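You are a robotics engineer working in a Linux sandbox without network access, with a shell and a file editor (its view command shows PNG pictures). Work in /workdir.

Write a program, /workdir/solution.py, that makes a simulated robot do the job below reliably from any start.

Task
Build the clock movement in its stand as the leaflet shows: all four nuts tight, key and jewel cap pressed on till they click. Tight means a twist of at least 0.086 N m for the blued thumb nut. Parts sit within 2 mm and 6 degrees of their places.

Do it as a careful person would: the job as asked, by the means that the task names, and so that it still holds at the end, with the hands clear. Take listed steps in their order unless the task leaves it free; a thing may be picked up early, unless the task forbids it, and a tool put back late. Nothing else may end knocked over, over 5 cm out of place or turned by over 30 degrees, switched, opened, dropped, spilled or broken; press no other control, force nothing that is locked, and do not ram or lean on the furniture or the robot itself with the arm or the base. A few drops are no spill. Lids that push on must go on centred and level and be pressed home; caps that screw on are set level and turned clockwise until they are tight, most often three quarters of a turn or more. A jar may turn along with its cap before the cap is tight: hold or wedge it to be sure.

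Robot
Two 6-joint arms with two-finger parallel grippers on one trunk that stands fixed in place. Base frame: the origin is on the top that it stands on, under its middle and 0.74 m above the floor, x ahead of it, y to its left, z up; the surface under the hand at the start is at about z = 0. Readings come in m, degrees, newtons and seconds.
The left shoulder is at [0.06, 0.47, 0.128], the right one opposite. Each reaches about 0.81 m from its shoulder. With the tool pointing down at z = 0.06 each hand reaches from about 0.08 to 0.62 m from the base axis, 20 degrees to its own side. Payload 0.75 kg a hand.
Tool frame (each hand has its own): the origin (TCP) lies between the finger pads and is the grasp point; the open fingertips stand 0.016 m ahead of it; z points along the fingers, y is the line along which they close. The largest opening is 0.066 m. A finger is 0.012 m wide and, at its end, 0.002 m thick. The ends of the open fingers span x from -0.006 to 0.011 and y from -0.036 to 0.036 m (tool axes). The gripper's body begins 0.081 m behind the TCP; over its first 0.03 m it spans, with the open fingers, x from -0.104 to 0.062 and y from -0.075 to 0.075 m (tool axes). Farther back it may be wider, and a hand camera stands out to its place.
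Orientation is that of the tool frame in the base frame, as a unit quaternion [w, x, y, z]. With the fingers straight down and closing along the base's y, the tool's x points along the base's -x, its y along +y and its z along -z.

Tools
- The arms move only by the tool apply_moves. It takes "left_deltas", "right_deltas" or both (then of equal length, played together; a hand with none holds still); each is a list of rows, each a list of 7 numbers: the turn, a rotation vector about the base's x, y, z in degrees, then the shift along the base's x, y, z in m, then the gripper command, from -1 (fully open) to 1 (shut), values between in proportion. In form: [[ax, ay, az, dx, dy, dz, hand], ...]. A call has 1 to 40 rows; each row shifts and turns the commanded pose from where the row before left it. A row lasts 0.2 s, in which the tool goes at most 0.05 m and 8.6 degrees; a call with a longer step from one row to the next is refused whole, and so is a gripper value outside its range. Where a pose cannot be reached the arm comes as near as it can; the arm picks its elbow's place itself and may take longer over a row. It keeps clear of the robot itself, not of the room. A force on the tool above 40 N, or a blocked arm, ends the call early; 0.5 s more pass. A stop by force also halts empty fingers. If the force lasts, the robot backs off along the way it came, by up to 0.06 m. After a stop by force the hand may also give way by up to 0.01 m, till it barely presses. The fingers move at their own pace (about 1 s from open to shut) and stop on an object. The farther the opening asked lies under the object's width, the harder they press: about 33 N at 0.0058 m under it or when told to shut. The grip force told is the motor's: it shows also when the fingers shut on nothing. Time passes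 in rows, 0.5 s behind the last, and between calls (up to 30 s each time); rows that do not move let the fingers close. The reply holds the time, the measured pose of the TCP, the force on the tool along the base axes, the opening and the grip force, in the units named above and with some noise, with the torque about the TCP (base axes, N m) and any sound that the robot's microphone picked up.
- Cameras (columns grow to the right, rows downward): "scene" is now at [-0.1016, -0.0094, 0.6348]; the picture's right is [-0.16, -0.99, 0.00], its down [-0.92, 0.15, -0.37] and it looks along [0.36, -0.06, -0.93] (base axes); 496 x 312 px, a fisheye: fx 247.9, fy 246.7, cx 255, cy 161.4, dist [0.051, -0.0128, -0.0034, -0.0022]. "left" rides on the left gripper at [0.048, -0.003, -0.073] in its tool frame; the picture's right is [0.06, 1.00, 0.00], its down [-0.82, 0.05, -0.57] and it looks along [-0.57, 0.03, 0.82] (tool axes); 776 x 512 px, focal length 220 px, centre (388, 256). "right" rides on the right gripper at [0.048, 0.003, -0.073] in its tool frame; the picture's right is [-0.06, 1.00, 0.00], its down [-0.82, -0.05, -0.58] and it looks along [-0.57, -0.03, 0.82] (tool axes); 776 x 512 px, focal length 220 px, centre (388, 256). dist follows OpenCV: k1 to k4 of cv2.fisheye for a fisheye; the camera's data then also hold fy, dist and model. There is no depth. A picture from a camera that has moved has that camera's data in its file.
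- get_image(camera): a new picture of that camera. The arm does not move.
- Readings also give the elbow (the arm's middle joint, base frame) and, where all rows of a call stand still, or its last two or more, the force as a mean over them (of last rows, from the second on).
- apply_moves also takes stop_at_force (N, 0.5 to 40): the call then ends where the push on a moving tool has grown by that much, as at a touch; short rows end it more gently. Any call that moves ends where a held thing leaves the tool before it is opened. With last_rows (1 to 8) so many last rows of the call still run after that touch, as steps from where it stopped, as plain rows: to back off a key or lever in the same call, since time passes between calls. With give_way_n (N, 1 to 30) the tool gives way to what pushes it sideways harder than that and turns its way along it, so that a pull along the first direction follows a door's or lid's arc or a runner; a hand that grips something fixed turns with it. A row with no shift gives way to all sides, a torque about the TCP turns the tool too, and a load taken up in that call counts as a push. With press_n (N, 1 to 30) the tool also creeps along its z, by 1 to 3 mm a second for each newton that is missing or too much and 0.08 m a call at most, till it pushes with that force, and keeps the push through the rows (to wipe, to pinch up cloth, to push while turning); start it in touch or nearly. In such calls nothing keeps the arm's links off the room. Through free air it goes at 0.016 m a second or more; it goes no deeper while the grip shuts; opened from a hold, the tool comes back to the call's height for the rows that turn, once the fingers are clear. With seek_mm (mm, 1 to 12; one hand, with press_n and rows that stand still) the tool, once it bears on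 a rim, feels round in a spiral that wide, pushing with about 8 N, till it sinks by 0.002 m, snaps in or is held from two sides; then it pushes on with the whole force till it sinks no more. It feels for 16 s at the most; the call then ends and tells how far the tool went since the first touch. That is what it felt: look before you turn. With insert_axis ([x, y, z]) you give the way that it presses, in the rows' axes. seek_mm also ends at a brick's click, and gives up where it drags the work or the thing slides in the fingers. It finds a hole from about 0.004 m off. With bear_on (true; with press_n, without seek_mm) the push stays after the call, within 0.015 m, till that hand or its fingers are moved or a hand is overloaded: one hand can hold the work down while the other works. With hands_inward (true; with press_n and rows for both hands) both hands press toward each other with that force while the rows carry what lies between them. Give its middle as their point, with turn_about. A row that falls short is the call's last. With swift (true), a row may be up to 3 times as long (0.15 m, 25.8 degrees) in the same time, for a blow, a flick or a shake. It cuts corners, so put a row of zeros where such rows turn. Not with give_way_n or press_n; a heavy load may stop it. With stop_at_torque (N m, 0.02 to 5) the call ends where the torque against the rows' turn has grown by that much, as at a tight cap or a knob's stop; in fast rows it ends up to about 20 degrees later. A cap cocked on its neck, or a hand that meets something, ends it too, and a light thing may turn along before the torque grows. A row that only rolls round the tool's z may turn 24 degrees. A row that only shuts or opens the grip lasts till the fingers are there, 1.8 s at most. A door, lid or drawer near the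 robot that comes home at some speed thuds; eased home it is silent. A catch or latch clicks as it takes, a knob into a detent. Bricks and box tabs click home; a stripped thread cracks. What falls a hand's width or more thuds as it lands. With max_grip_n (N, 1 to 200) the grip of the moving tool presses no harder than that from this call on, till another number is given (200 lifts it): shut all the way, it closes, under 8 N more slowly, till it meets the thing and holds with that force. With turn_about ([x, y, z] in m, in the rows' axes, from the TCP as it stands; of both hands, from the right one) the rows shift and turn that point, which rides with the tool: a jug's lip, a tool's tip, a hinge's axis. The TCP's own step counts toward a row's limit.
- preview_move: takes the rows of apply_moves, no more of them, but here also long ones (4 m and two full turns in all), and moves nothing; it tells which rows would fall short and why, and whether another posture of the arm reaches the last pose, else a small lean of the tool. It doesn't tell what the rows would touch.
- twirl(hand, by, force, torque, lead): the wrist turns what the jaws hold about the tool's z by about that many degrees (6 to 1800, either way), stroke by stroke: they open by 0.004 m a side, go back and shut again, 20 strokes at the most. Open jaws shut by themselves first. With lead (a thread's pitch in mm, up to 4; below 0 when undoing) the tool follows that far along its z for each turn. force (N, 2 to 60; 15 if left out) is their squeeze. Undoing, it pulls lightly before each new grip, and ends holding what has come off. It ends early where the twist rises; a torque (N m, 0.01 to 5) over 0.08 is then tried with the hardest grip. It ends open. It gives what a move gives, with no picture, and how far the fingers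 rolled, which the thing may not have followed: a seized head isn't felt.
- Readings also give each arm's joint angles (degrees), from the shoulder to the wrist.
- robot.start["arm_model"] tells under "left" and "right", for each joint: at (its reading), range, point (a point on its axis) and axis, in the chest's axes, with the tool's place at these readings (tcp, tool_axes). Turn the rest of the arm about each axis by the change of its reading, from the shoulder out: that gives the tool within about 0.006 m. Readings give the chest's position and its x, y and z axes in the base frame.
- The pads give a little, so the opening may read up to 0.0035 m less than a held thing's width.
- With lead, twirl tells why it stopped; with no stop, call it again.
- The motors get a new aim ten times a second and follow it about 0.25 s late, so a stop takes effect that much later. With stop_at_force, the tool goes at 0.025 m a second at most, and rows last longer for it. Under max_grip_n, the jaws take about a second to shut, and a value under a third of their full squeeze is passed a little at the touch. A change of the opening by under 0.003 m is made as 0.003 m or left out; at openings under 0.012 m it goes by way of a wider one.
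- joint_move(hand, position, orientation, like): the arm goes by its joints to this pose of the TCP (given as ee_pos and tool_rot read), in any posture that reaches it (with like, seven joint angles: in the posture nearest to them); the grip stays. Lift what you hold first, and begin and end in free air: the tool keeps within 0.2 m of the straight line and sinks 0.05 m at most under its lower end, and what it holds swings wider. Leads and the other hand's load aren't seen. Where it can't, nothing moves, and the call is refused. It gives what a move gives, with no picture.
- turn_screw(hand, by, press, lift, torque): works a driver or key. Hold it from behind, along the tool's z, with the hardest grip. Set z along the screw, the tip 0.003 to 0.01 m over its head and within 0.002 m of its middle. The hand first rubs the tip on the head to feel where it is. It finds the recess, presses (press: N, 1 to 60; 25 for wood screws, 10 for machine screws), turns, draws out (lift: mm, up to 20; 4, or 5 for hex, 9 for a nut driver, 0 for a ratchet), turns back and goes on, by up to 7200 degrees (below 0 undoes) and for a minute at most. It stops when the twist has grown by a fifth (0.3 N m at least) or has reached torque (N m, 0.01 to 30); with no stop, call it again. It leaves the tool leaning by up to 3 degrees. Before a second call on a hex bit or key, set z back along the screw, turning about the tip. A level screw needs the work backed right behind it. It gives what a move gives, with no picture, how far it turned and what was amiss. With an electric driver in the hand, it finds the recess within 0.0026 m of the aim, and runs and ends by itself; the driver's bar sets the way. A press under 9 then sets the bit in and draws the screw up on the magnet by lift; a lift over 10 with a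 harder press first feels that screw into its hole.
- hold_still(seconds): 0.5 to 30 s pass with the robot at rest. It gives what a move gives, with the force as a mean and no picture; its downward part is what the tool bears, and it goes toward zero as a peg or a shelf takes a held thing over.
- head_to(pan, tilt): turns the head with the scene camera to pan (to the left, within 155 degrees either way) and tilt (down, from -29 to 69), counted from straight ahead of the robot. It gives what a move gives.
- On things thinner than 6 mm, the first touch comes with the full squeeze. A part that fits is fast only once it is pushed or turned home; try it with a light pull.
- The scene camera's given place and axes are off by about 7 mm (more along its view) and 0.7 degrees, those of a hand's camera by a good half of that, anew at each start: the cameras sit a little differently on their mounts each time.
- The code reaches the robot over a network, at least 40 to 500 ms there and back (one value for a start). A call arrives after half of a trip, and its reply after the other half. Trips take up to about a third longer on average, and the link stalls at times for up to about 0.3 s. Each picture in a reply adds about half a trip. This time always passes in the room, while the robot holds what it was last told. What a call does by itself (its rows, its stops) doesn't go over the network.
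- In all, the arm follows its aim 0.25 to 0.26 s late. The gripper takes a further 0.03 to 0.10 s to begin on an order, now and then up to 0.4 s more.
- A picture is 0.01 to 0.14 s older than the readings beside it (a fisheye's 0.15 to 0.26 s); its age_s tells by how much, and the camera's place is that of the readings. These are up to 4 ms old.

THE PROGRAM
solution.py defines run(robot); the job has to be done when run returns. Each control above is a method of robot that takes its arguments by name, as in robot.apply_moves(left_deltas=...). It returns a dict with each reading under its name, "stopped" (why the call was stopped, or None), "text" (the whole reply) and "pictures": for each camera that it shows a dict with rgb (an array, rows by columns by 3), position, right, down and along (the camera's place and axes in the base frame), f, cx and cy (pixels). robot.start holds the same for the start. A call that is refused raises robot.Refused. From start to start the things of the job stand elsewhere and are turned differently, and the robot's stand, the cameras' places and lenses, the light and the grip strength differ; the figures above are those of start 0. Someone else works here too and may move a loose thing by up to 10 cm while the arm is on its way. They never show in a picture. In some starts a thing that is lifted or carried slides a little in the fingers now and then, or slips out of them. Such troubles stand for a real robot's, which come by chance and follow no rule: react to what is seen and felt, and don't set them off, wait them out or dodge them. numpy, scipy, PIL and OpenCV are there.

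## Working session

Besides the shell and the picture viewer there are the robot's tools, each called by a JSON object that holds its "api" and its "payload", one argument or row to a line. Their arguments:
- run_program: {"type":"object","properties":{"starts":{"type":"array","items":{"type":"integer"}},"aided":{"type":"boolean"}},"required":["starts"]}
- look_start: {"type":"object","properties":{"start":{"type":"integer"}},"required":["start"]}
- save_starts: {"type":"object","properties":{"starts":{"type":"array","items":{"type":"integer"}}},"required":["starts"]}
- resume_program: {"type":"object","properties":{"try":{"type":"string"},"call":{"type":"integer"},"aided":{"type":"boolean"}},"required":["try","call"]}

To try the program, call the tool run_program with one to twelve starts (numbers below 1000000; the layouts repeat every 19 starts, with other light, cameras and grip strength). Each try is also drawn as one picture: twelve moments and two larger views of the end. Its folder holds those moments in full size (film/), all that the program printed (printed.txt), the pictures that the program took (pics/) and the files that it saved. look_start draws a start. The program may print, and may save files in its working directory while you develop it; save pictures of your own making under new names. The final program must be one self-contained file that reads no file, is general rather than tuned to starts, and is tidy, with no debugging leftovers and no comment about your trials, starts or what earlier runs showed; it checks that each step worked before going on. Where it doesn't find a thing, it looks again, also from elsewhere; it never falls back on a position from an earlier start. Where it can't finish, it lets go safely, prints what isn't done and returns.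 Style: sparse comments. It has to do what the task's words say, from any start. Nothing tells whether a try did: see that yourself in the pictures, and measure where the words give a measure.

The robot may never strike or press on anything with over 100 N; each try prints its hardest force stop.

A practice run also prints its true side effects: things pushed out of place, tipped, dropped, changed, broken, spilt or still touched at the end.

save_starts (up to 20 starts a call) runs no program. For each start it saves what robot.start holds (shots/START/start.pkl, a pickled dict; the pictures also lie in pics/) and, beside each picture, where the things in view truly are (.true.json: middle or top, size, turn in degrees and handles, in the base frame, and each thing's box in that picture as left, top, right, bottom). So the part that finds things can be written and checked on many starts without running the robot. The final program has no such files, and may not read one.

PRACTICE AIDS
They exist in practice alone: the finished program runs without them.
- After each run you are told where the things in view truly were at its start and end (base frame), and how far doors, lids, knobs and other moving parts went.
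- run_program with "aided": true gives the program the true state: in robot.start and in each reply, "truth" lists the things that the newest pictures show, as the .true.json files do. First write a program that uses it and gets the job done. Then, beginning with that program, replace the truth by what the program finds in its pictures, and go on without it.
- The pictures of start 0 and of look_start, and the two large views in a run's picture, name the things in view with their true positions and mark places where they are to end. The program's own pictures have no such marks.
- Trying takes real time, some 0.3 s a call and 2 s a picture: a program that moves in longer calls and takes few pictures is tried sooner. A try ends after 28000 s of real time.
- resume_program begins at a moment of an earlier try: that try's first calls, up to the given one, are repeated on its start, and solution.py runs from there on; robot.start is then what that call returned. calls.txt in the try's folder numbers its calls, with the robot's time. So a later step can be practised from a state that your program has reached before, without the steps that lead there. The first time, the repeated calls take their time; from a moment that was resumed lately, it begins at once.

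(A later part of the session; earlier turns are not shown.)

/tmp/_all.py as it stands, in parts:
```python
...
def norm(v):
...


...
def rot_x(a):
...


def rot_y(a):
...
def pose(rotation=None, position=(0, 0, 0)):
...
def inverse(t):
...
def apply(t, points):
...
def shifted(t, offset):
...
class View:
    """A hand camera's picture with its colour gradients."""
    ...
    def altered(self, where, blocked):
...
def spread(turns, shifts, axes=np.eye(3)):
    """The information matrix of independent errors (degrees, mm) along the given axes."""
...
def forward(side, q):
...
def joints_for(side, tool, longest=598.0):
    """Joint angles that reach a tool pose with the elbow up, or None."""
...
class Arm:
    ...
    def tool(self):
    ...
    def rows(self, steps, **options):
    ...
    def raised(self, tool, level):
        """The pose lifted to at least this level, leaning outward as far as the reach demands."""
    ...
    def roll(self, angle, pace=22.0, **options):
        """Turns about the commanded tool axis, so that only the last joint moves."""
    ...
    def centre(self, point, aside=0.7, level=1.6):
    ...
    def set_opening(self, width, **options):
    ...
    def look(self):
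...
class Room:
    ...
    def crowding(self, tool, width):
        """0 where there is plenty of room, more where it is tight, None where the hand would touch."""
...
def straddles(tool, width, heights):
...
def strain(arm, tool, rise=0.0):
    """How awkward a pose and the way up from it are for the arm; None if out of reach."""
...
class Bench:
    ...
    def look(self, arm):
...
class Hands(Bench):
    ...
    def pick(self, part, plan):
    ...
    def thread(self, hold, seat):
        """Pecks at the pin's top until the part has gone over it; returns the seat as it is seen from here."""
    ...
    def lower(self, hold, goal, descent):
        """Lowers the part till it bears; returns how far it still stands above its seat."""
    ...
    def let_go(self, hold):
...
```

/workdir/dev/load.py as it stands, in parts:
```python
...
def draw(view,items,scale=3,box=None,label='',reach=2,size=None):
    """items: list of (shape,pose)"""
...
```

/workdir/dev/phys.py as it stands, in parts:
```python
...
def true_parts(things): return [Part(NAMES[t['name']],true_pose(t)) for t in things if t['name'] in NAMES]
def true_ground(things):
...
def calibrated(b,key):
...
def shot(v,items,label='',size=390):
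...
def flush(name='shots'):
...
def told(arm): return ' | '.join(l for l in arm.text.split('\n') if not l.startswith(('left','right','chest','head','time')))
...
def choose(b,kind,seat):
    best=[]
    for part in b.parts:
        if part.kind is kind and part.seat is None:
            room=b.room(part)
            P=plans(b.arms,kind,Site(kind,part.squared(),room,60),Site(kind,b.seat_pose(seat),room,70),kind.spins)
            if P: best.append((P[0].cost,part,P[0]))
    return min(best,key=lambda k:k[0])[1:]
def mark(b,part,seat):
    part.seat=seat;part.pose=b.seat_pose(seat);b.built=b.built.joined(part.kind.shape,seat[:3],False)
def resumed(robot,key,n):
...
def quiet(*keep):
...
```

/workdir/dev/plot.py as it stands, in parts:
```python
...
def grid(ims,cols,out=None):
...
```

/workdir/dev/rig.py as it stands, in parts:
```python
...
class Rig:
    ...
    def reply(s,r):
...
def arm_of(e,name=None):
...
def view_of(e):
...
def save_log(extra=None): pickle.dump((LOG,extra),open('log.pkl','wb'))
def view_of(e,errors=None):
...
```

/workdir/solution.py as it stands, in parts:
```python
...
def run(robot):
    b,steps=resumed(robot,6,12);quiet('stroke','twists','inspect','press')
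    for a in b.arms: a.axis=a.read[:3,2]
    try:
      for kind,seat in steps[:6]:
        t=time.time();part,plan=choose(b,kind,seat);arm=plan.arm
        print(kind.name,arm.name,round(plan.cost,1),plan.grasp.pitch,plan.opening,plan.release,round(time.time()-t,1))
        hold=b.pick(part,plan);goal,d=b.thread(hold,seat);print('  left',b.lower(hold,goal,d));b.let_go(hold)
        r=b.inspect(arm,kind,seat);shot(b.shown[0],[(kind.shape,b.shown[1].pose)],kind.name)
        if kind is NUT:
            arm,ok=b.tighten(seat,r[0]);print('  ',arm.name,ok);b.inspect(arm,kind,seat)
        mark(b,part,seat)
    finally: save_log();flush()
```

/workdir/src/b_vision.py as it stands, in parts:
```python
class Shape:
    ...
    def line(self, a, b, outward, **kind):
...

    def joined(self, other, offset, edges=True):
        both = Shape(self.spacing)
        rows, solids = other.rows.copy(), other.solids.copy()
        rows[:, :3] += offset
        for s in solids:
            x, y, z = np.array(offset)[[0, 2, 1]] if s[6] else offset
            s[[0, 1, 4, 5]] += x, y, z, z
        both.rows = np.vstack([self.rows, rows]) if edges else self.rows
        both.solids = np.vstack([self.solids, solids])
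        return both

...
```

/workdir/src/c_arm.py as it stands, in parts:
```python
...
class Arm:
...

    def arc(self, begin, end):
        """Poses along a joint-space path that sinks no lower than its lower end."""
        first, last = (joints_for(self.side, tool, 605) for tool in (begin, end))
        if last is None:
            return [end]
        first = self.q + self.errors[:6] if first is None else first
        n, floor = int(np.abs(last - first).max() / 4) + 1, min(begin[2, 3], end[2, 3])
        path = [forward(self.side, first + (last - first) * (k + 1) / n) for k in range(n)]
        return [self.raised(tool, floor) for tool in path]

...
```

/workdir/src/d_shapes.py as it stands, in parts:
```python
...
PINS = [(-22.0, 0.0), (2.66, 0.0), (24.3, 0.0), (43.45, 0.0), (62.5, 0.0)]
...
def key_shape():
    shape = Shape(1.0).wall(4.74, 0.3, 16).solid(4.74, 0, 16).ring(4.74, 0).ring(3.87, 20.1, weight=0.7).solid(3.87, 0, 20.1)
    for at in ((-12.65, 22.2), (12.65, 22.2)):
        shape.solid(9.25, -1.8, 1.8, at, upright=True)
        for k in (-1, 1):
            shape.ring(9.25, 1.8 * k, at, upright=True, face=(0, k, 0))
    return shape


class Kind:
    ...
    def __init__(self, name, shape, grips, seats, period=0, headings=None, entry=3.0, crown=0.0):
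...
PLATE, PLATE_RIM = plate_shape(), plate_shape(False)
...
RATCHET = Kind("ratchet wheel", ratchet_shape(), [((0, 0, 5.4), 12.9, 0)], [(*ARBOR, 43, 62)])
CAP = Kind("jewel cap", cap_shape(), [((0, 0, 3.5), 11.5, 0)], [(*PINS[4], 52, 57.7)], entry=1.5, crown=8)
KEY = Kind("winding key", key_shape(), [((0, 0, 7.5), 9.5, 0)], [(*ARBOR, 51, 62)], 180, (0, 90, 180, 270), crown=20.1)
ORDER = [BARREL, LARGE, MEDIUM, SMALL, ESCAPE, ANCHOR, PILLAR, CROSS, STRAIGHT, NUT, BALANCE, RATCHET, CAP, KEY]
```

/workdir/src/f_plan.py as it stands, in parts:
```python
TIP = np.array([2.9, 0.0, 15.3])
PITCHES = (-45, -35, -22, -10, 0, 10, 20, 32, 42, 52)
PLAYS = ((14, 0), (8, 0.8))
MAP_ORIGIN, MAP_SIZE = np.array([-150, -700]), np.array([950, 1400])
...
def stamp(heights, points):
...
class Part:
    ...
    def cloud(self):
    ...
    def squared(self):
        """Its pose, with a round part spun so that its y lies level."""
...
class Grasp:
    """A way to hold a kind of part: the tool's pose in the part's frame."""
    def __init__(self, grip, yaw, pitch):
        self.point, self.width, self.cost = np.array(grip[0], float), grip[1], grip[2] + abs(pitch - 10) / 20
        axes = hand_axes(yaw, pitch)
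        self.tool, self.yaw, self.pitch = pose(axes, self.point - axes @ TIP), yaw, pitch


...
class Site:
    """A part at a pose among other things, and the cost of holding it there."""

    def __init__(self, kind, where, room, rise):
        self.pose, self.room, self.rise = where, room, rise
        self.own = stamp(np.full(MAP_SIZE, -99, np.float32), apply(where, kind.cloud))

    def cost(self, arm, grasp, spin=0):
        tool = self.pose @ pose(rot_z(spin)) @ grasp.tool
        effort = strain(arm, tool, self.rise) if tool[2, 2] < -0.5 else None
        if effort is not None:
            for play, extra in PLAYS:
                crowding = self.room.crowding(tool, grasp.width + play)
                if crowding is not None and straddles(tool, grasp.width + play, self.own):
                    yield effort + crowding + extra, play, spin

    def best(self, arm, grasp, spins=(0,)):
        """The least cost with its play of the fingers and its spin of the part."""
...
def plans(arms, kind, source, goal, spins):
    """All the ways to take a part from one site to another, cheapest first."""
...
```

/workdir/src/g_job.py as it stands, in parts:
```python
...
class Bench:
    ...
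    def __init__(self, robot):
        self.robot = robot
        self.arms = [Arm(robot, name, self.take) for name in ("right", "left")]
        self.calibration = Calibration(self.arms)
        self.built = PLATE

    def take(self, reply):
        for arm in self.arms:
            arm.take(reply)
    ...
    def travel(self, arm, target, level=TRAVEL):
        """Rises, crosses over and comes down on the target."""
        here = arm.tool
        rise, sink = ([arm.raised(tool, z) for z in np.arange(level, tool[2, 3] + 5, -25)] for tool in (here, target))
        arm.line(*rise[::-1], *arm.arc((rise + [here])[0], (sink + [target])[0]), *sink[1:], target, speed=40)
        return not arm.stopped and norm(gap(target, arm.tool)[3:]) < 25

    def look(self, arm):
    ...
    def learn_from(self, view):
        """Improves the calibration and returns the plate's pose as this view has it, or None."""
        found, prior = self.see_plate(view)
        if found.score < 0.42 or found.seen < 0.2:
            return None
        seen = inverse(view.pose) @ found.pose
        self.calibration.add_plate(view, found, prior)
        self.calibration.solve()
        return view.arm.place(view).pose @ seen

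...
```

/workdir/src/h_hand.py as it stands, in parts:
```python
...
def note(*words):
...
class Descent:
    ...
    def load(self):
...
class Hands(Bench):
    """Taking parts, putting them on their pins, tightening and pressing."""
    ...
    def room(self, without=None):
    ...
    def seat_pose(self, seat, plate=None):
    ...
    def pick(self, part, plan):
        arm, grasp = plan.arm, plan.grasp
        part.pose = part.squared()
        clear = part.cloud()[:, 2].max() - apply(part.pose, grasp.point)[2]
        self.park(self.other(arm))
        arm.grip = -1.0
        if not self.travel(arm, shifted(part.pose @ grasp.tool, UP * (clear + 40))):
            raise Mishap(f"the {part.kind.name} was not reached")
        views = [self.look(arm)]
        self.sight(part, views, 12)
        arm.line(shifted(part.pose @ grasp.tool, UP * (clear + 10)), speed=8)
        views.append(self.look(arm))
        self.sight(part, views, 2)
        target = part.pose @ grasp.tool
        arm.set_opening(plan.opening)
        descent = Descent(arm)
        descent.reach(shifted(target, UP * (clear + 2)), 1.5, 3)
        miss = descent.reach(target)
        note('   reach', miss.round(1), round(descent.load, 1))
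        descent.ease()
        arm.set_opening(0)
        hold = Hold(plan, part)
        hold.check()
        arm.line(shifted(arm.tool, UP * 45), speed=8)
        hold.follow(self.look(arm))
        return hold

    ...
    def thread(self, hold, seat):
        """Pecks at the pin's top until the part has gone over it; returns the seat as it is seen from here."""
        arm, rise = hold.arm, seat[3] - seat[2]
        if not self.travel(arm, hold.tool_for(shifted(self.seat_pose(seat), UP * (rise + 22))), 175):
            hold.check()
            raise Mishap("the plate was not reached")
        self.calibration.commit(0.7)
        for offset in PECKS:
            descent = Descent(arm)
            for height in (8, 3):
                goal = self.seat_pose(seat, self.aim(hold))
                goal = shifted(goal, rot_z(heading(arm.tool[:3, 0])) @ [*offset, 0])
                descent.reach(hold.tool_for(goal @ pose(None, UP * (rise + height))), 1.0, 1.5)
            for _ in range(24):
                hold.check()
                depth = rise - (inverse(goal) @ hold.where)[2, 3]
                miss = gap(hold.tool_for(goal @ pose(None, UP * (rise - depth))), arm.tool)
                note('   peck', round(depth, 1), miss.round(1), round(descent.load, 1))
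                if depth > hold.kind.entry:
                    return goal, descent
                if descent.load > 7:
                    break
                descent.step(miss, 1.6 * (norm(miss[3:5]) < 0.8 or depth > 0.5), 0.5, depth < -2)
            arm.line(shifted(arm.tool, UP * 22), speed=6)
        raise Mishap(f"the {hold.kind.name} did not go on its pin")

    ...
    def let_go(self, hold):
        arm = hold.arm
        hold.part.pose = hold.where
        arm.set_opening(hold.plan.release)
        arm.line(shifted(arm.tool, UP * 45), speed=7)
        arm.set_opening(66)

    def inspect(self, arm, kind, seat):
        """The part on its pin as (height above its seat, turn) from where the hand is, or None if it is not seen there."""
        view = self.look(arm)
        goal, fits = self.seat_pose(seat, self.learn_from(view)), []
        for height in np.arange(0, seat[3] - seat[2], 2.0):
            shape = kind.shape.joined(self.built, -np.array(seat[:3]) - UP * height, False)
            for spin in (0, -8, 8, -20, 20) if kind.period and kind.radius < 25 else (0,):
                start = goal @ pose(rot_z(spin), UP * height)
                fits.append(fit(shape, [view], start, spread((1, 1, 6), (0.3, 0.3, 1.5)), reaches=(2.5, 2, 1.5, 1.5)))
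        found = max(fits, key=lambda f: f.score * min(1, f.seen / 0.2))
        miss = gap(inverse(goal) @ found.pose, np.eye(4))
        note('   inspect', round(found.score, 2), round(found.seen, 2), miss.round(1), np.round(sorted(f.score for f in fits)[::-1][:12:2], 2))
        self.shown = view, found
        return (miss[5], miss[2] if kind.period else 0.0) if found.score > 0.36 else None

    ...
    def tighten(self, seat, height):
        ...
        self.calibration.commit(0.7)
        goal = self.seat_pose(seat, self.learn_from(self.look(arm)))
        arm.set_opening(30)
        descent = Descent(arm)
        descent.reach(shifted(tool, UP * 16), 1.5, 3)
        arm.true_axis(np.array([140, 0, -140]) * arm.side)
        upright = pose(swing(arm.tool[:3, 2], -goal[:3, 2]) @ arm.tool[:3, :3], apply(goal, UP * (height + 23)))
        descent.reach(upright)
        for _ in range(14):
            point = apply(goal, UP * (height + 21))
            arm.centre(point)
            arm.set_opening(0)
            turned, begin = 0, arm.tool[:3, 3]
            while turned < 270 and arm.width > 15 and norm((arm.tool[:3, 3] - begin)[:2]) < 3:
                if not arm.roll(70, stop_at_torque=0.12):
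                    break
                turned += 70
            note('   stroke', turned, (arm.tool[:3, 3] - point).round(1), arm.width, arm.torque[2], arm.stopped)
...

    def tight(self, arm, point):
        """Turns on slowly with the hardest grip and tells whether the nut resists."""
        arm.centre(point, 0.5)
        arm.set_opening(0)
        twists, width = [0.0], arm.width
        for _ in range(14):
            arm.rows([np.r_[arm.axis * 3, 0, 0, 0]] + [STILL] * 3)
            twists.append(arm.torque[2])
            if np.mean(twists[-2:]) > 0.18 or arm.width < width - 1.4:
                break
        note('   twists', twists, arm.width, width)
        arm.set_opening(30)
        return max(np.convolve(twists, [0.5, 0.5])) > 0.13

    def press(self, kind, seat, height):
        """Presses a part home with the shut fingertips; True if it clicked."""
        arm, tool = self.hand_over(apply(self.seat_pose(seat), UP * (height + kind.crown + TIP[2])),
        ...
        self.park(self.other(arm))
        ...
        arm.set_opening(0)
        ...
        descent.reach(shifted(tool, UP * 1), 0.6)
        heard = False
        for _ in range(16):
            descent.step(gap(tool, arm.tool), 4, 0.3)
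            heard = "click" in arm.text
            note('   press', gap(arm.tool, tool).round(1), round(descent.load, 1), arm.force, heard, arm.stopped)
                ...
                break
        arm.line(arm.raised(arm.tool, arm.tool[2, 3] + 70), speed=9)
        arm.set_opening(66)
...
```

View /workdir/v/a.png

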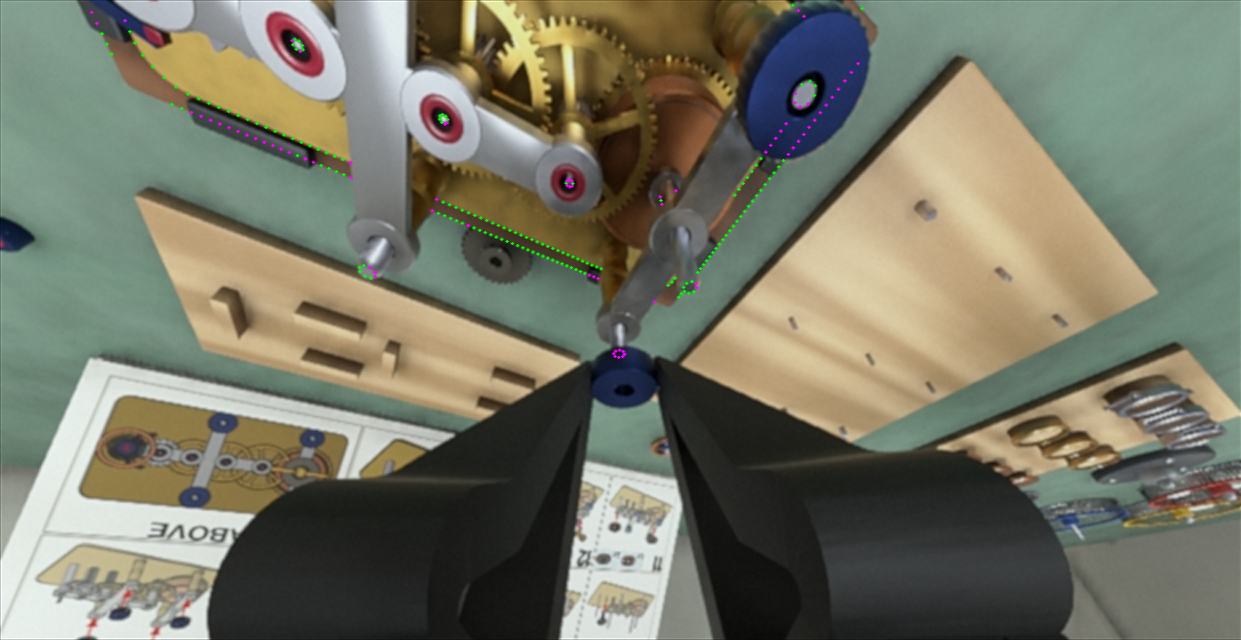

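```bash
cd /workdir; python - <<'EOF'
def sub(f,a,b):
    s=open(f).read();assert a in s,(f,a);open(f,'w').write(s.replace(a,b,1))
sub('src/b_vision.py','def joined(self, other, offset, edges=True):','def joined(self, other, offset, weight=0.0):')
sub('src/b_vision.py','''        rows[:, :3] += offset
''','''        rows[:, :3] += offset
        rows[:, 12] *= weight
''')
sub('src/b_vision.py','if edges else','if weight else')
sub('src/g_job.py','found.score < 0.42 or found.seen < 0.2:','found.score < 0.38 or found.seen < 0.1:')
sub('src/h_hand.py','- UP * height, False)','- UP * height)')
sub('dev/phys.py','seat[:3],False)','seat[:3],.5*(part.kind in (CROSS,STRAIGHT,NUT)))')
s=open('src/h_hand.py').read()
a=s.index('        for _ in range(14):\n            point');b=s.index('    def tight(')
s=s[:a]+'''        done = False
        for _ in range(16):
            point = apply(goal, UP * (max(height, 0) + 21))
            turned = self.stroke(arm, point, 70 if height > 1.6 else 20)
            height -= turned / 360 * NUT_PITCH
            done = turned < 280 and self.tight(arm, point)
            if done:
                break
        arm.centre(point, 1.5, 3)
        arm.line(arm.raised(arm.tool, arm.tool[2, 3] + 40), speed=7)
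        arm.set_opening(66)
        return arm, done

    def stroke(self, arm, point, step):
        """Turns a nut clockwise until the wrist's range ends or the nut holds back, and rolls back open."""
        arm.centre(point)
        arm.set_opening(0)
        turned, width = 0, arm.width
        while turned < 280:
            before = arm.tool[:3, 3]
            free = arm.roll(step, stop_at_torque=0.12)
            walked = norm((arm.tool[:3, 3] - before)[:2])
            if not free or arm.torque[2] > 0.13 or arm.width < width - 1.2 or walked > 1.6 + step / 70:
                break
            turned += step
        note('   stroke', turned, (arm.tool[:3, 3] - point).round(1), arm.width, arm.torque[2], arm.stopped)
        arm.set_opening(30)
        arm.centre(point, 1.5, 3)
        arm.roll(-140 - arm.side * arm.q[5])
        return turned

'''+s[b:]
s=s.replace('PECKS =','NUT_PITCH = 0.7\nPECKS =').replace("note('   twists', twists,","note('   twists', np.array(twists),")
open('src/h_hand.py','w').write(s)
EOF
sed -i 's/steps\[:6\]/steps[:8]/' solution.py
python - <<'EOF'
s=open('/workdir/solution.py').read()
s=s.replace("        mark(b,part,seat)","""        if kind.crown:
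            arm,ok=b.press(kind,seat,r[0] if r else 3);print('  ',arm.name,ok);b.inspect(arm,kind,seat);shot(b.shown[0],[(kind.shape,b.shown[1].pose)],kind.name)
        mark(b,part,seat)""").replace("quiet('stroke','twists','inspect','press')","quiet('twists','inspect','press')")
open('/workdir/solution.py','w').write(s)
EOF
```

```text
(no output)
```

{"api": "resume_program", "payload": {
  "try": "012_start6",
  "call": 620
}}

```text
start 6: the program crashed; ended at 2031 s after 985 calls; force stops 1, the hardest at 40 N; side effects: none; picture: runs/021_start6/film.png
truly, at the start (base frame, m): spring barrel middle [0.13, 0.078, 0.01], turned 97.0 degrees; large clock wheel middle [0.189, 0.347, 0.019], turned -147.0 degrees; medium clock wheel middle [0.385, 0.195, 0.027], turned 103.0 degrees; small clock wheel middle [0.192, 0.188, 0.019], turned -75.0 degrees; escape wheel middle [0.437, 0.308, 0.019], turned -173.0 degrees; pallet anchor middle [0.451, 0.102, 0.019], turned 8.0 degrees; brass pillar middle [0.191, -0.201, 0.027], turned 103.0 degrees; brass pillar middle [0.516, -0.23, 0.019], turned -1.0 degrees; brass pillar middle [0.317, -0.135, 0.019], turned -55.0 degrees; brass pillar middle [0.404, -0.3, 0.019], turned 13.0 degrees; straight bridge middle [0.447, 0.036, 0.02], turned -95.0 degrees; cross bridge middle [0.438, -0.061, 0.021], turned -95.0 degrees; ratchet wheel middle [0.358, 0.011, 0.004], turned -97.0 degrees; balance wheel middle [0.477, 0.18, 0.005], turned 83.0 degrees; blued thumb nut middle [0.477, -0.168, 0.006], turned -55.0 degrees; blued thumb nut middle [0.23, -0.293, 0.014], turned -10.0 degrees
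truly, at the end (base frame, m): spring barrel middle [0.29, 0.051, 0.034], turned 127.0 degrees; large clock wheel middle [0.29, 0.022, 0.043], turned 133.0 degrees; medium clock wheel middle [0.29, -0.002, 0.043], turned 94.0 degrees; small clock wheel middle [0.29, -0.024, 0.043], turned -80.0 degrees; escape wheel middle [0.29, -0.043, 0.043], turned 170.0 degrees; pallet anchor middle [0.29, -0.057, 0.043], turned -94.0 degrees; brass pillar middle [0.257, -0.013, 0.043], turned 101.0 degrees; brass pillar middle [0.323, 0.05, 0.043], turned 13.0 degrees; brass pillar middle [0.323, -0.013, 0.043], turned -53.0 degrees; brass pillar middle [0.257, 0.051, 0.043], turned 38.0 degrees; straight bridge middle [0.29, 0.05, 0.064], turned -90.0 degrees; cross bridge middle [0.29, -0.02, 0.064], turned -90.0 degrees; ratchet wheel middle [0.29, 0.051, 0.071], turned 80.0 degrees; balance wheel middle [0.29, -0.062, 0.071], turned 53.0 degrees; blued thumb nut middle [0.257, 0.05, 0.072], turned -50.0 degrees; blued thumb nut middle [0.257, -0.013, 0.072], turned -162.0 degrees
6152335184
   inspect 0.71 0.63 [-0.3 -0.5 -0.  -0.1  0.   4.2] [0.71 0.71 0.24]
   twists [ 0.    0.09  0.05  0.09  0.12  0.17 -0.04] 0.0 17.4
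   left True
   inspect 0.77 0.65 [ 0.1  0.4 -0.   0.   0.   0.1] [0.77 0.76 0.16]
thumb nut right 0.0 10 32.5 32.5 0.4
  left 4.212201257186507
   inspect 0.7 0.64 [-0.3 -0.  -0.  -0.   0.1  4.2] [0.7  0.68 0.32]
   twists [0.   0.22 0.17] 17.6 17.6
   right True
   inspect 0.59 0.64 [ 0.1  0.   0.  -0.  -0.  -0.3] [0.59 0.57 0.13]
thumb nut right 0.0 10 32.5 32.5 0.2
  left 3.1755755272214117
   inspect 0.68 0.64 [-0.2 -0.  -0.  -0.1  0.1  4. ] [0.68 0.67 0.23]
   twists [0.   0.11 0.14 0.17 0.17 0.17 0.2 ] 17.4 17.4
   right True
   inspect 0.54 0.65 [-0.3 -0.2 -0.   0.   0.   0.1] [0.54 0.53 0.18]
balance wheel left 0.8 20 46 46 0.2
  left -0.057921357248545746
   inspect 0.78 0.76 [-0.1  0.1 -0.   0.1  0.  -0.2] [0.78 0.29 0.14 0.09]
ratchet wheel left 1.5 10 26.9 26.9 0.2
  left 1.2711250225244015
   inspect 0.44 0.7 [ 0.  -0.5  0.  -0.2 -0.1 -0.1] [0.44 0.41 0.15 0.1  0.09]
jewel cap right 0.0 10 25.5 25.5 0.2
  left 1.4450659578018445
   inspect 0.65 0.78 [-0.3  0.3 -0.   0.1 -0.1  1.4] [0.65 0.27]
   press [ 0.2 -0.2  0.1  0.7  0.   0.4] 9.2 [-2.3 -4.8 13.8] False None
   press [ 0.4 -0.3  0.1  0.7  0.1  0.4] 15.0 [ 0.2 -1.9 19.5] False None
   press [ 0.6 -0.5 -0.1  0.8  0.1  0.3] 14.3 [-2.7 -8.1 18.9] False None
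   press [ 0.6 -0.5 -0.1  0.9  0.1  0.3] 23.2 [-2.9 -6.7 27.8] False None
   press [ 0.7 -0.4 -0.1  0.9  0.1  0.3] 23.4 [ -6.2 -12.4  28. ] False None
   press [ 0.8 -0.5  0.   1.   0.2  0.2] 27.2 [ -8.4 -18.1  31.8] False None
   press [ 0.7 -0.4  0.   0.8  0.1  0.7] -6.3 [-5.2 -7.2 -1.7] False stopped in row 4 (right hand): the force on the tool passed its limit at 40 N (the readings are from after the stop); the commanded pose is now the measured one
   right False
   inspect 0.72 0.79 [-0.4 -0.4 -0.   0.   0.1  1.7] [0.72 0.71]
Traceback (most recent call last):
  File "solution.py", line 8, in run
    t=time.time();part,plan=choose(b,kind,seat);arm=plan.arm
                            ~~~~~~^^^^^^^^^^^^^
  File "/workdir/dev/phys.py", line 48, in choose
    return min(best,key=lambda k:k[0])[1:]
           ~~~^^^^^^^^^^^^^^^^^^^^^^^^
ValueError: min() iterable argument is empty
```

```bash
cd /workdir; head -8 runs/021_start6/printed.txt | cut -c1-150; python show.py v/a.png 0.7 1 0 crop=0,390,1560,780 runs/021_start6/shots0.png; tail -32 runs/021_start6/calls.txt | grep get_image
```

```text
thumb nut right 0.5 20 32.5 32.5 0.7
  left 3.6386926965462436
   inspect 0.64 0.62 [-0.4 -0.3 -0.  -0.2  0.   4.6] [0.64 0.63 0.24]
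   twists [0.   0.2  0.19] 17.9 17.9
   left True
   inspect 0.64 0.65 [ 0.2 -0.2  0.  -0.1 -0.  -0. ] [0.64 0.63 0.14]
thumb nut right 1.3 20 32.5 32.5 0.5
  left 3.979486152335184
1576 1992.8 s get_image
1605 2030.5 s get_image
```

View /workdir/v/a.png

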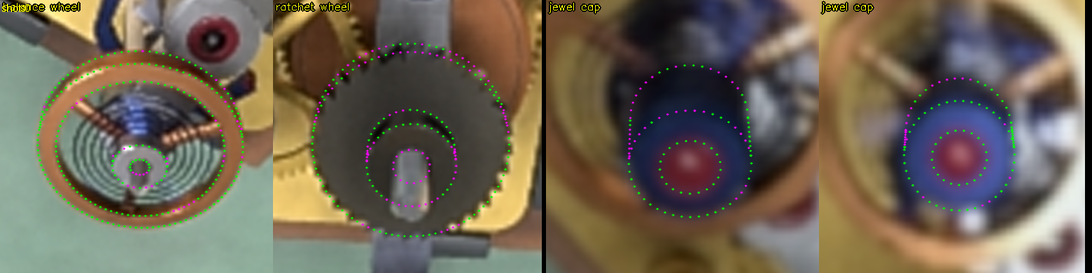

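```bash
cd /workdir; python - <<'EOF'
def sub(f,a,b):
    s=open(f).read();assert a in s,(f,a);open(f,'w').write(s.replace(a,b,1))
sub('src/f_plan.py','PITCHES = (-45, -35, -22, -10, 0, 10, 20, 32, 42, 52)','PITCHES = (-62, -55, -45, -35, -22, -10, 0, 10, 20, 32, 42, 55)')
sub('src/f_plan.py','grip[2] + abs(pitch - 10) / 20','grip[2] + abs(pitch - 10) / 20 + 2 * (pitch > 40)')
sub('src/f_plan.py','''    def __init__(self, kind, where, room, rise):
        self.pose, self.room, self.rise = where, room, rise
        self.own = stamp(np.full(MAP_SIZE, -99, np.float32), apply(where, kind.cloud))
''','''    def __init__(self, where, room, rise, cloud=np.zeros((0, 3))):
        self.pose, self.room, self.rise = where, room, rise
        self.own = stamp(np.full(MAP_SIZE, -99, np.float32), cloud)
''')
sub('src/f_plan.py','tool[2, 2] < -0.5','tool[2, 2] < -0.42')
sub('src/d_shapes.py','[((0, 0, 7.5), 9.5, 0)]','[((0, 0, 11), 9.5, 0), ((0, 0, 5.5), 9.5, 0.5)]')
sub('src/h_hand.py','''        arm.line(shifted(arm.tool, UP * 45), speed=7)
        arm.set_opening(66)
''','''        back = shifted(arm.tool, -18 * arm.tool[:3, 2])
        arm.line(back, arm.raised(back, back[2, 3] + 30), speed=7)
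        arm.set_opening(66)
''')
sub('dev/phys.py','Site(kind,part.squared(),room,60),Site(kind,b.seat_pose(seat),room,70)','Site(part.squared(),room,60,part.cloud()),Site(b.seat_pose(seat),room,70)')
EOF
cat > /tmp/p.py <<'EOF'
import sys; sys.path.insert(0,'/workdir/dev')
from phys import *
import json
class R: start=pickle.load(open('shots/6/start.pkl','rb'))
b=Hands(R);calibrated(b,6)
things=pickle.load(open('/workdir/runs/009_start6/log.pkl','rb'))[1];b.parts=true_parts(things);b.ground=true_ground(things)
steps=[(k,s) for k in ORDER for s in k.seats]
for kind,seat in steps[:-1]: mark(b,choose(b,kind,seat)[0],seat)
part=[p for p in b.parts if p.kind is KEY][0];room=b.room(part);print(part.pose)
src=Site(part.squared(),room,60,part.cloud());dst=Site(b.seat_pose(KEY.seats[0]),room,70)
for p in plans(b.arms,KEY,src,dst,KEY.spins)[:8]: print(p.arm.name,round(p.cost,1),p.grasp.pitch,p.grasp.yaw,p.grasp.point,p.opening,p.release,p.spin)
for arm in b.arms:
  for pitch in (-62,-55,55):
    for yaw in (90,270):
        g=Grasp(KEY.grips[1],yaw,pitch);print(arm.name,pitch,yaw,src.best(arm,g),dst.best(arm,g,KEY.spins))
EOF
python /tmp/p.py; grep get_image runs/021_start6/calls.txt | tail -10 | tr '\n' ';'
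```

```text
[[  1.     0.     0.   125.99]
 [  0.    -0.02  -1.   195.72]
 [  0.     1.    -0.02   5.27]
 [  0.     0.     0.     1.  ]]
right -62 90 (inf, 0, 0) (np.float64(1.2013070037869973), 14, 180)
right -62 270 (inf, 0, 0) (np.float64(1.2013070037869973), 14, 0)
right -55 90 (inf, 0, 0) (np.float64(1.0616591011674068), 14, 180)
right -55 270 (inf, 0, 0) (np.float64(1.0616591011674068), 14, 0)
right 55 90 (inf, 0, 0) (np.float64(1.1400571772203776), 14, 0)
right 55 270 (inf, 0, 0) (np.float64(1.1400571772203774), 14, 180)
left -62 90 (inf, 0, 0) (np.float64(1.3243920686534094), 14, 180)
left -62 270 (inf, 0, 0) (np.float64(1.3243920686534094), 14, 0)
left -55 90 (inf, 0, 0) (np.float64(1.1378681134683728), 14, 180)
left -55 270 (inf, 0, 0) (np.float64(1.1378681134683728), 14, 0)
left 55 90 (inf, 0, 0) (np.float64(1.3366930254312834), 14, 0)
left 55 270 (inf, 0, 0) (np.float64(1.3366930254312839), 14, 180)
1510 1908.4 s get_image;1527 1930.2 s get_image;1531 1940.1 s get_image;1534 1942.7 s get_image;1542 1952.1 s get_image;1545 1956.5 s get_image;1553 1966.5 s get_image;1573 1989.1 s get_image;1576 1992.8 s get_image;1605 2030.5 s get_image;
```

```bash
cd /workdir; cat >> /tmp/p.py <<'EOF'
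print('---')
for arm in b.arms:
  for pitch,yaw in ((-62,90),(-62,270),(-55,90),(-55,270),(55,90),(55,270)):
    g=Grasp(KEY.grips[1],yaw,pitch);T=src.pose@g.tool
    if T[2,2]<0: print(arm.name,pitch,yaw,T[:3,2],strain(arm,T,60),joints_for(arm.side,T),room.crowding(T,17.5),straddles(T,17.5,src.own))
print([(t['name'],t['centre'],t['size']) for t in things if 'board' in t['name']])
EOF
python /tmp/p.py | sed -n '/---/,$p'
```

```text
---
right -62 90 [-0.    0.48 -0.87] 0.9133114183184903 [83.26 51.26 53.03  4.46 46.97 -8.95] 0 False
right -55 90 [-0.    0.59 -0.81] 0.3022391753421582 [ 82.98  46.94  64.15   7.51  33.34 -11.97] 0 False
right 55 270 [-0.    0.59 -0.81] 1.2567199713591293 [ 82.92  46.23  66.22   7.86  32.   167.59] 0 False
left -62 90 [-0.    0.48 -0.87] None None 0 False
left -55 90 [-0.    0.59 -0.81] None None 0 False
left 55 270 [-0.    0.59 -0.81] 0.005947309762074426 [ 80.83  25.92 104.36  -5.39  85.39  -7.01] 0 False
[('pillar board', [0.216, -0.228, 0.009], [0.182, 0.106, 0.018]), ('case parts board', [0.32, 0.5, 0.009], [0.185, 0.17, 0.018]), ('wheel board', [0.325, 0.222, 0.009], [0.196, 0.19, 0.017])]
```

```bash
cd /workdir; sed -i 's/((0, 0, 5.5), 9.5, 0.5)/((0, 0, 4.5), 9.5, 0.5)/' src/d_shapes.py; sed -i 's/Site(b.seat_pose(seat),room,70)/Site(shifted(b.seat_pose(seat),UP*2*bool(kind.crown)),room,70)/' dev/phys.py; sed -i 's/Site(b.seat_pose(KEY.seats\[0\]),room,70)/Site(shifted(b.seat_pose(KEY.seats[0]),UP*2),room,70)/' /tmp/p.py; python /tmp/p.py | sed -n '5,8p'
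cat > solution.py <<'EOF'
import sys; sys.path.insert(0,'/workdir/dev')
from phys import *
def run(robot):
    b,steps=resumed(robot,6,18);quiet('inspect','press','lower','follow','sight','reach')
    for a in b.arms: a.axis=a.read[:3,2]
    take=b.take
    def loud(r):
        take(r);t=told(b.arms[0])
        if t and 'stops so' not in t: print('      >>',t[:200],[k for k in r if not k.startswith(('left','right','chest','head'))])
    for a in b.arms: a.on_reply=loud
    try:
      for kind,seat in steps:
        t=time.time();part,plan=choose(b,kind,seat);arm=plan.arm
        print(kind.name,arm.name,round(plan.cost,1),plan.grasp.pitch,plan.opening,plan.release,round(time.time()-t,1))
        hold=b.pick(part,plan);v=b.look(arm);shot(v,[(kind.shape,hold.where)]);goal,d=b.thread(hold,seat);print('  left',b.lower(hold,goal,d));v=b.look(arm);shot(v,[(kind.shape,hold.where)]);b.let_go(hold)
        r=b.inspect(arm,kind,seat);shot(b.shown[0],[(kind.shape,b.shown[1].pose)],kind.name)
        if kind is KEY:
            arm,ok=b.press(kind,seat,r[0] if r else 3);print('  ',arm.name,ok);b.inspect(arm,kind,seat);shot(b.shown[0],[(kind.shape,b.shown[1].pose)],kind.name)
        mark(b,part,seat)
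    finally: save_log();flush()
EOF
```

```text
right 5.1 -55 90 [0.  0.  4.5] 23.5 23.5 180
left 6.1 55 270 [0.  0.  4.5] 23.5 23.5 180
right 6.2 -62 90 [0.  0.  4.5] 23.5 23.5 180
right 7.1 55 270 [0.  0.  4.5] 23.5 23.5 180
```

{"api": "resume_program", "payload": {
  "try": "021_start6",
  "call": 1526
}}

```text
start 6: the program crashed; ended at 2031 s after 75 calls; force stops 0; side effects: mv key is still touched; picture: runs/022_start6/film.png
truly, at the start (base frame, m): spring barrel middle [0.13, 0.078, 0.01], turned 97.0 degrees; large clock wheel middle [0.189, 0.347, 0.019], turned -147.0 degrees; medium clock wheel middle [0.385, 0.195, 0.027], turned 103.0 degrees; small clock wheel middle [0.192, 0.188, 0.019], turned -75.0 degrees; escape wheel middle [0.437, 0.308, 0.019], turned -173.0 degrees; pallet anchor middle [0.451, 0.102, 0.019], turned 8.0 degrees; brass pillar middle [0.191, -0.201, 0.027], turned 103.0 degrees; brass pillar middle [0.516, -0.23, 0.019], turned -1.0 degrees; brass pillar middle [0.317, -0.135, 0.019], turned -55.0 degrees; brass pillar middle [0.404, -0.3, 0.019], turned 13.0 degrees; straight bridge middle [0.447, 0.036, 0.02], turned -95.0 degrees; cross bridge middle [0.438, -0.061, 0.021], turned -95.0 degrees; ratchet wheel middle [0.358, 0.011, 0.004], turned -97.0 degrees; balance wheel middle [0.477, 0.18, 0.005], turned 83.0 degrees; blued thumb nut middle [0.477, -0.168, 0.006], turned -55.0 degrees; blued thumb nut middle [0.23, -0.293, 0.014], turned -10.0 degrees
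truly, at the end (base frame, m): spring barrel middle [0.29, 0.05, 0.034], turned 127.0 degrees; large clock wheel middle [0.29, 0.022, 0.043], turned 132.0 degrees; medium clock wheel middle [0.29, -0.003, 0.043], turned 93.0 degrees; small clock wheel middle [0.29, -0.024, 0.043], turned -80.0 degrees; escape wheel middle [0.29, -0.044, 0.043], turned 170.0 degrees; pallet anchor middle [0.29, -0.058, 0.043], turned -94.0 degrees; brass pillar middle [0.257, -0.013, 0.043], turned 101.0 degrees; brass pillar middle [0.323, -0.014, 0.043], turned -53.0 degrees; brass pillar middle [0.257, 0.05, 0.043], turned 38.0 degrees; straight bridge middle [0.29, 0.049, 0.064], turned -90.0 degrees; cross bridge middle [0.29, -0.02, 0.064], turned -90.0 degrees; ratchet wheel middle [0.29, 0.05, 0.071], turned 80.0 degrees; balance wheel middle [0.29, -0.063, 0.071], turned 53.0 degrees; blued thumb nut middle [0.257, 0.05, 0.072], turned -50.0 degrees; blued thumb nut middle [0.323, -0.014, 0.072], turned 57.0 degrees; winding key middle [0.29, 0.056, 0.149], turned 91.0 degrees
jewel cap right 0.0 10 25.5 25.5 0.2
   sight 0.78 [-0.1  0.1 -0.  -2.6 -1.5  0.5]
   sight 0.76 [-0.1  0.1  0.  -0.2 -0.2  0.4]
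   reach [ 0.1 -0.  -0.2  0.1  0.7  0.2] -0.9
   follow 0.6 [ 0.   0.3 -0.   0.7  0.1  0.4]
   follow 0.57 [ 0.1  1.  -0.   0.   0.1  0. ]
   follow 0.61 [ 0.1  0.7 -0.   0.1 -0.   0.1]
   lower [0.6 0.  4. ] 0.4 [1.6 2.9 3.9]
   lower [0.6 0.1 2.3] 4.2 [1.7 1.7 7.7]
   lower [0.4 0.4 2. ] 8.4 [ 0.3  1.8 11.8]
      >> heard: snap ['stopped', 'text', 'time_s', 'heard', 'pictures']
   lower [ 0.7 -0.   1.1] 9.6 [ 0.3  1.9 13. ]
  left 1.1426185810184109
   inspect 0.64 0.78 [-0.5 -0.2 -0.  -0.1 -0.1  1.2] [0.64 0.64]
winding key right 5.2 -55 23.5 23.5 0.1
   sight 0.73 [-0.9  0.1 -0.5  0.2  0.3 -1.4]
   sight 0.67 [-0.5  0.2  0.1 -0.1 -0.4  0.4]
   reach [-0.1  0.1  0.2 -0.4 -0.4  0.7] 0.6
   follow 0.48 [-3.3  0.5 -2.6  1.9 -1.1 -0.3]
Traceback (most recent call last):
  File "solution.py", line 15, in run
    hold=b.pick(part,plan);v=b.look(arm);shot(v,[(kind.shape,hold.where)]);goal,d=b.thread(hold,seat);print('  left',b.lower(hold,goal,d));v=b.look(arm);shot(v,[(kind.shape,hold.where)]);b.let_go(hold)
                                                                                  ~~~~~~~~^^^^^^^^^^^
  File "/tmp/_all.py", line 1304, in thread
    raise Mishap("the plate was not reached")
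load.Mishap: the plate was not reached
```

```bash
cd /workdir; python - <<'EOF'
def sub(f,a,b):
    s=open(f).read();assert a in s,(f,a);open(f,'w').write(s.replace(a,b,1))
sub('src/c_arm.py','''    def arc(self''','''    def go(self, *targets, speed=30.0, within=7.0):
        """Follows the targets and makes up for the slack that the joints have on the way."""
        free = self.line(*targets, speed=speed)
        for _ in range(2):
            if free and norm(gap(targets[-1], self.tool)[3:]) > within:
                free = self.line(targets[-1], speed=min(speed, 10))
        return free and norm(gap(targets[-1], self.tool)[3:]) < 25

    def lift(self, height, speed=8.0):
        return self.go(self.raised(self.tool, self.tool[2, 3] + height), speed=speed, within=max(height / 3, 4))

    def arc(self''')
sub('src/g_job.py','''        arm.line(*rise[::-1], *arm.arc((rise + [here])[0], (sink + [target])[0]), *sink[1:], target, speed=40)
        return not arm.stopped and norm(gap(target, arm.tool)[3:]) < 25
''','''        return arm.go(*rise[::-1], *arm.arc((rise + [here])[0], (sink + [target])[0]), *sink[1:], target, speed=40, within=14)
''')
sub('src/g_job.py','''        self.built = PLATE

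    def take(self, reply):
''','''        self.built, self.sounds = PLATE, ""

    def take(self, reply):
        self.sounds += str(reply.get("heard") or "")
''')
sub('src/h_hand.py','''        arm.line(shifted(arm.tool, UP * 45), speed=8)
''','''        arm.lift(50)
''')
sub('src/h_hand.py','''            arm.line(shifted(arm.tool, UP * 22), speed=6)
''','''            arm.lift(depth + 12, 5)
''')
sub('src/h_hand.py','''        back = shifted(arm.tool, -18 * arm.tool[:3, 2])
        arm.line(back, arm.raised(back, back[2, 3] + 30), speed=7)
''','''        back = shifted(arm.tool, UP * 10 - 18 * arm.tool[:3, 2])
        arm.go(shifted(arm.tool, UP * 10), back, arm.raised(back, back[2, 3] + 22), speed=7, within=15)
''')
sub('src/h_hand.py','arm.line(arm.raised(arm.tool, arm.tool[2, 3] + 40), speed=7)','arm.lift(45)')
sub('src/h_hand.py','arm.line(arm.raised(arm.tool, arm.tool[2, 3] + 70), speed=9)','arm.lift(45)')
sub('src/h_hand.py','heard = "click" in arm.text','heard = "snap" in self.sounds or "click" in self.sounds')
sub('src/h_hand.py','''        heard = False
''','''        self.sounds = ""
''')
sub('src/d_shapes.py','[(*PINS[4], 52, 57.7)], entry=1.5','[(*PINS[4], 53.3, 57.7)], entry=1.5')
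EOF
python show.py v/a.png 0.8 1 0 runs/022_start6/shots0.png; grep get_image runs/022_start6/calls.txt | tail -6 | tr '\n' ';'
```

```text
1573 1994.0 s get_image;1578 1999.7 s get_image;1581 2005.0 s get_image;1584 2008.0 s get_image;1598 2023.0 s get_image;1600 2024.3 s get_image;
```

View /workdir/v/a.png

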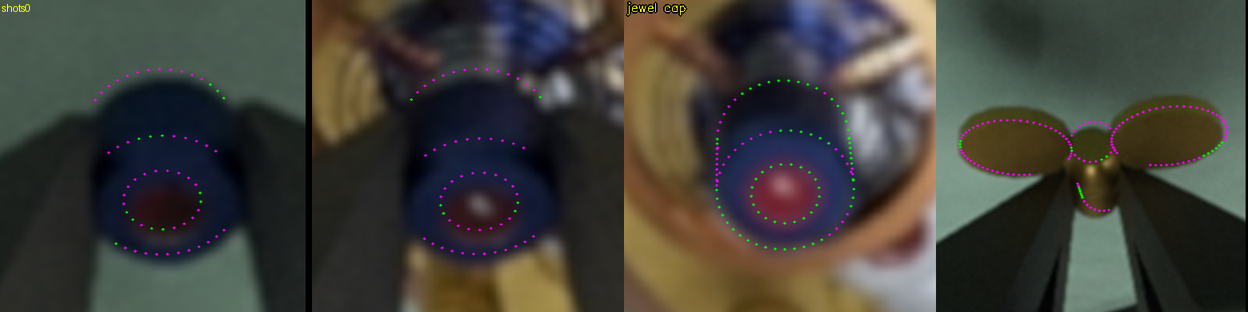

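```bash
cd /workdir; cat > /tmp/p.py <<'EOF'
import sys; sys.path.insert(0,'/workdir/dev')
from phys import *
L,_=pickle.load(open('runs/022_start6/log.pkl','rb'))
for e in L[::3]:
    v=view_of(e);print(e['arm'],gap(inverse(v.arm.read)@v.read,LENS[v.arm.side]))
for s in (0,4,9,13):
    st=pickle.load(open(f'shots/{s}/start.pkl','rb'))
    class R: start=st
    for n in ('right','left'):
        a=Arm(R,n,None);v=View(st['pictures'][n]);print(s,n,gap(inverse(a.read)@v.read,LENS[a.side]),v.f,v.centre)
v=view_of(L[-1]);near=v.altered(v.arm.lens,v.blocked);g=Grasp(KEY.grips[1],90,-55);H=inverse(g.tool)
F=max((fit(KEY.shape,[near],pose(None,TIP)@pose(rot_y(l),-rot_y(l)@TIP)@H,spread(10,5),reaches=(8,6,4,3,2,1.5,1.5)) for l in range(-30,31,5)),key=lambda f:f.score)
print(F.score,gap(F.pose,H))
v0=view_of(L[-3]);F0=fit(KEY.shape,[v0],pose(rot_x(91),(126,195.7,4.5)),spread(5,5));print(F0.score,F0.pose[:3])
grid([draw(near,[(KEY.shape,H)],size=420),draw(near,[(KEY.shape,F.pose)],size=420),draw(v0,[(KEY.shape,F0.pose)],size=420)],3,'v/a.png')
EOF
python /tmp/p.py
```

```text
right [ 0.11 -0.01 -0.18 -0.73  0.33  0.03]
right [ 0.04  0.14 -0.13 -1.21  0.21 -0.09]
right [ 0.07  0.07 -0.01 -1.13  0.13  0.23]
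right [ 0.05  0.07 -0.18 -1.27 -0.48  0.46]
0 right [ 0.07  0.02  0.02 -0.39  0.85  0.02] 220.5 [387.5 255.5]
0 left [ 0.11  0.09 -0.05  0.27 -0.   -0.27] 220.5 [387.5 255.5]
4 right [ 0.07  0.08 -0.02  0.92 -0.64 -0.15] 220.5 [387.5 255.5]
4 left [ 0.06  0.2   0.04 -0.48  0.15 -0.16] 220.5 [387.5 255.5]
9 right [ 0.03  0.1   0.07  0.12  0.9  -0.07] 220.5 [387.5 255.5]
9 left [ 0.01  0.03  0.02 -0.19 -0.11  0.22] 220.5 [387.5 255.5]
13 right [-0.1   0.13 -0.01  0.47  0.26 -0.16] 220.5 [387.5 255.5]
13 left [-0.03  0.07 -0.08 -0.29 -0.09 -0.28] 220.5 [387.5 255.5]
0.5077435910790981 [-0.09 -0.35 -0.06  0.79  0.1  -1.04]
0.7136265217519204 [[  1.     0.    -0.01 126.05]
 [ -0.01  -0.01  -1.   196.62]
 [ -0.     1.    -0.01   3.98]]
```

View /workdir/v/a.png

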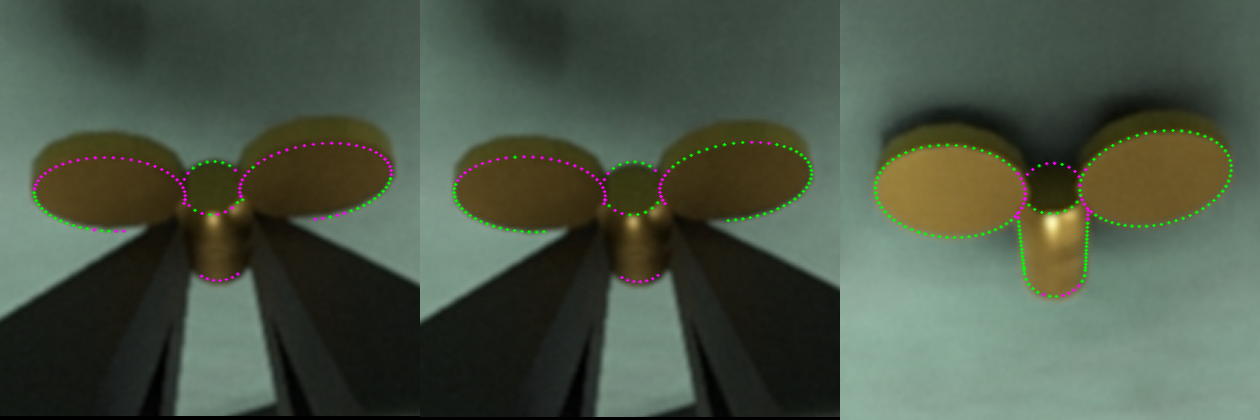

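```bash
cd /workdir; sed -i 's/shape.ring(9.25, 1.8 \* k, at, upright=True, face=(0, k, 0))/shape.ring(9.25, 1.8 * k, at, upright=True)/' src/d_shapes.py; cat > /tmp/p.py <<'EOF'
import sys; sys.path.insert(0,'/workdir/dev')
from phys import *
for f in ('009_start6','009_start9'):
  L,_=pickle.load(open(f'runs/{f}/log.pkl','rb'))
  for n in ('right','left'):
    A=[];y=[];Y=[]
    for e in L:
        if e['arm']!=n: continue
        p=e['pic'];a=arm_of(e);cam=pose(np.c_[p['right'],p['down'],p['along']],np.array(p['position'])*1000);T=cam@inverse(LENS[a.side])
        d=T[:3,3]-a.read[:3,3];A.append(np.c_[np.eye(3),a.read[:3,:3]]);y.append(d);Y.append(np.r_[gap(T,a.read)[:3],T[:3,3]-forward(a.side,a.q)[:3,3],a.read[:3,3]-forward(a.side,a.q)[:3,3]])
    A=np.vstack(A);y=np.concatenate(y);s=np.linalg.lstsq(A,y,rcond=None)[0];print(f,n,'base',s[:3],'tool',s[3:],'rms',(y-A@s).reshape(-1,3).std(0),'rot/cam-fk/read-fk',np.mean(Y,0),np.std(Y,0))
print(p['position'],p['right'])
EOF
python /tmp/p.py
```

```text
009_start6 right base [0.26 1.1  0.3 ] tool [ 0.09 -0.31  0.22] rms [0.14 0.15 0.17] rot/cam-fk/read-fk [-0.06 -0.01  0.07  0.09  0.69  0.43 -0.28 -0.3   0.36] [0.05 0.05 0.04 0.33 0.26 0.36 0.24 0.22 0.35]
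009_start6 left base [-0.28 -0.46  0.34] tool [0.05 0.43 0.19] rms [0.16 0.16 0.16] rot/cam-fk/read-fk [-0.03 -0.02  0.07 -0.44 -0.13  0.5  -0.3   0.21  0.35] [0.05 0.05 0.05 0.42 0.4  0.32 0.3  0.28 0.32]
009_start9 right base [-0.09  1.05  0.21] tool [ 0.09 -0.45  0.24] rms [0.15 0.15 0.18] rot/cam-fk/read-fk [-0.02  0.02 -0.03 -0.25  0.62  0.27 -0.31 -0.29  0.31] [0.05 0.05 0.05 0.39 0.34 0.29 0.26 0.25 0.28]
009_start9 left base [-0.24 -0.45  0.25] tool [0.06 0.34 0.25] rms [0.14 0.17 0.16] rot/cam-fk/read-fk [ 0.02  0.02 -0.04 -0.36 -0.07  0.38 -0.27  0.3   0.37] [0.05 0.05 0.05 0.33 0.31 0.3  0.24 0.23 0.3 ]
[0.42 0.49 0.15] [ 0.92 -0.39  0.03]
```

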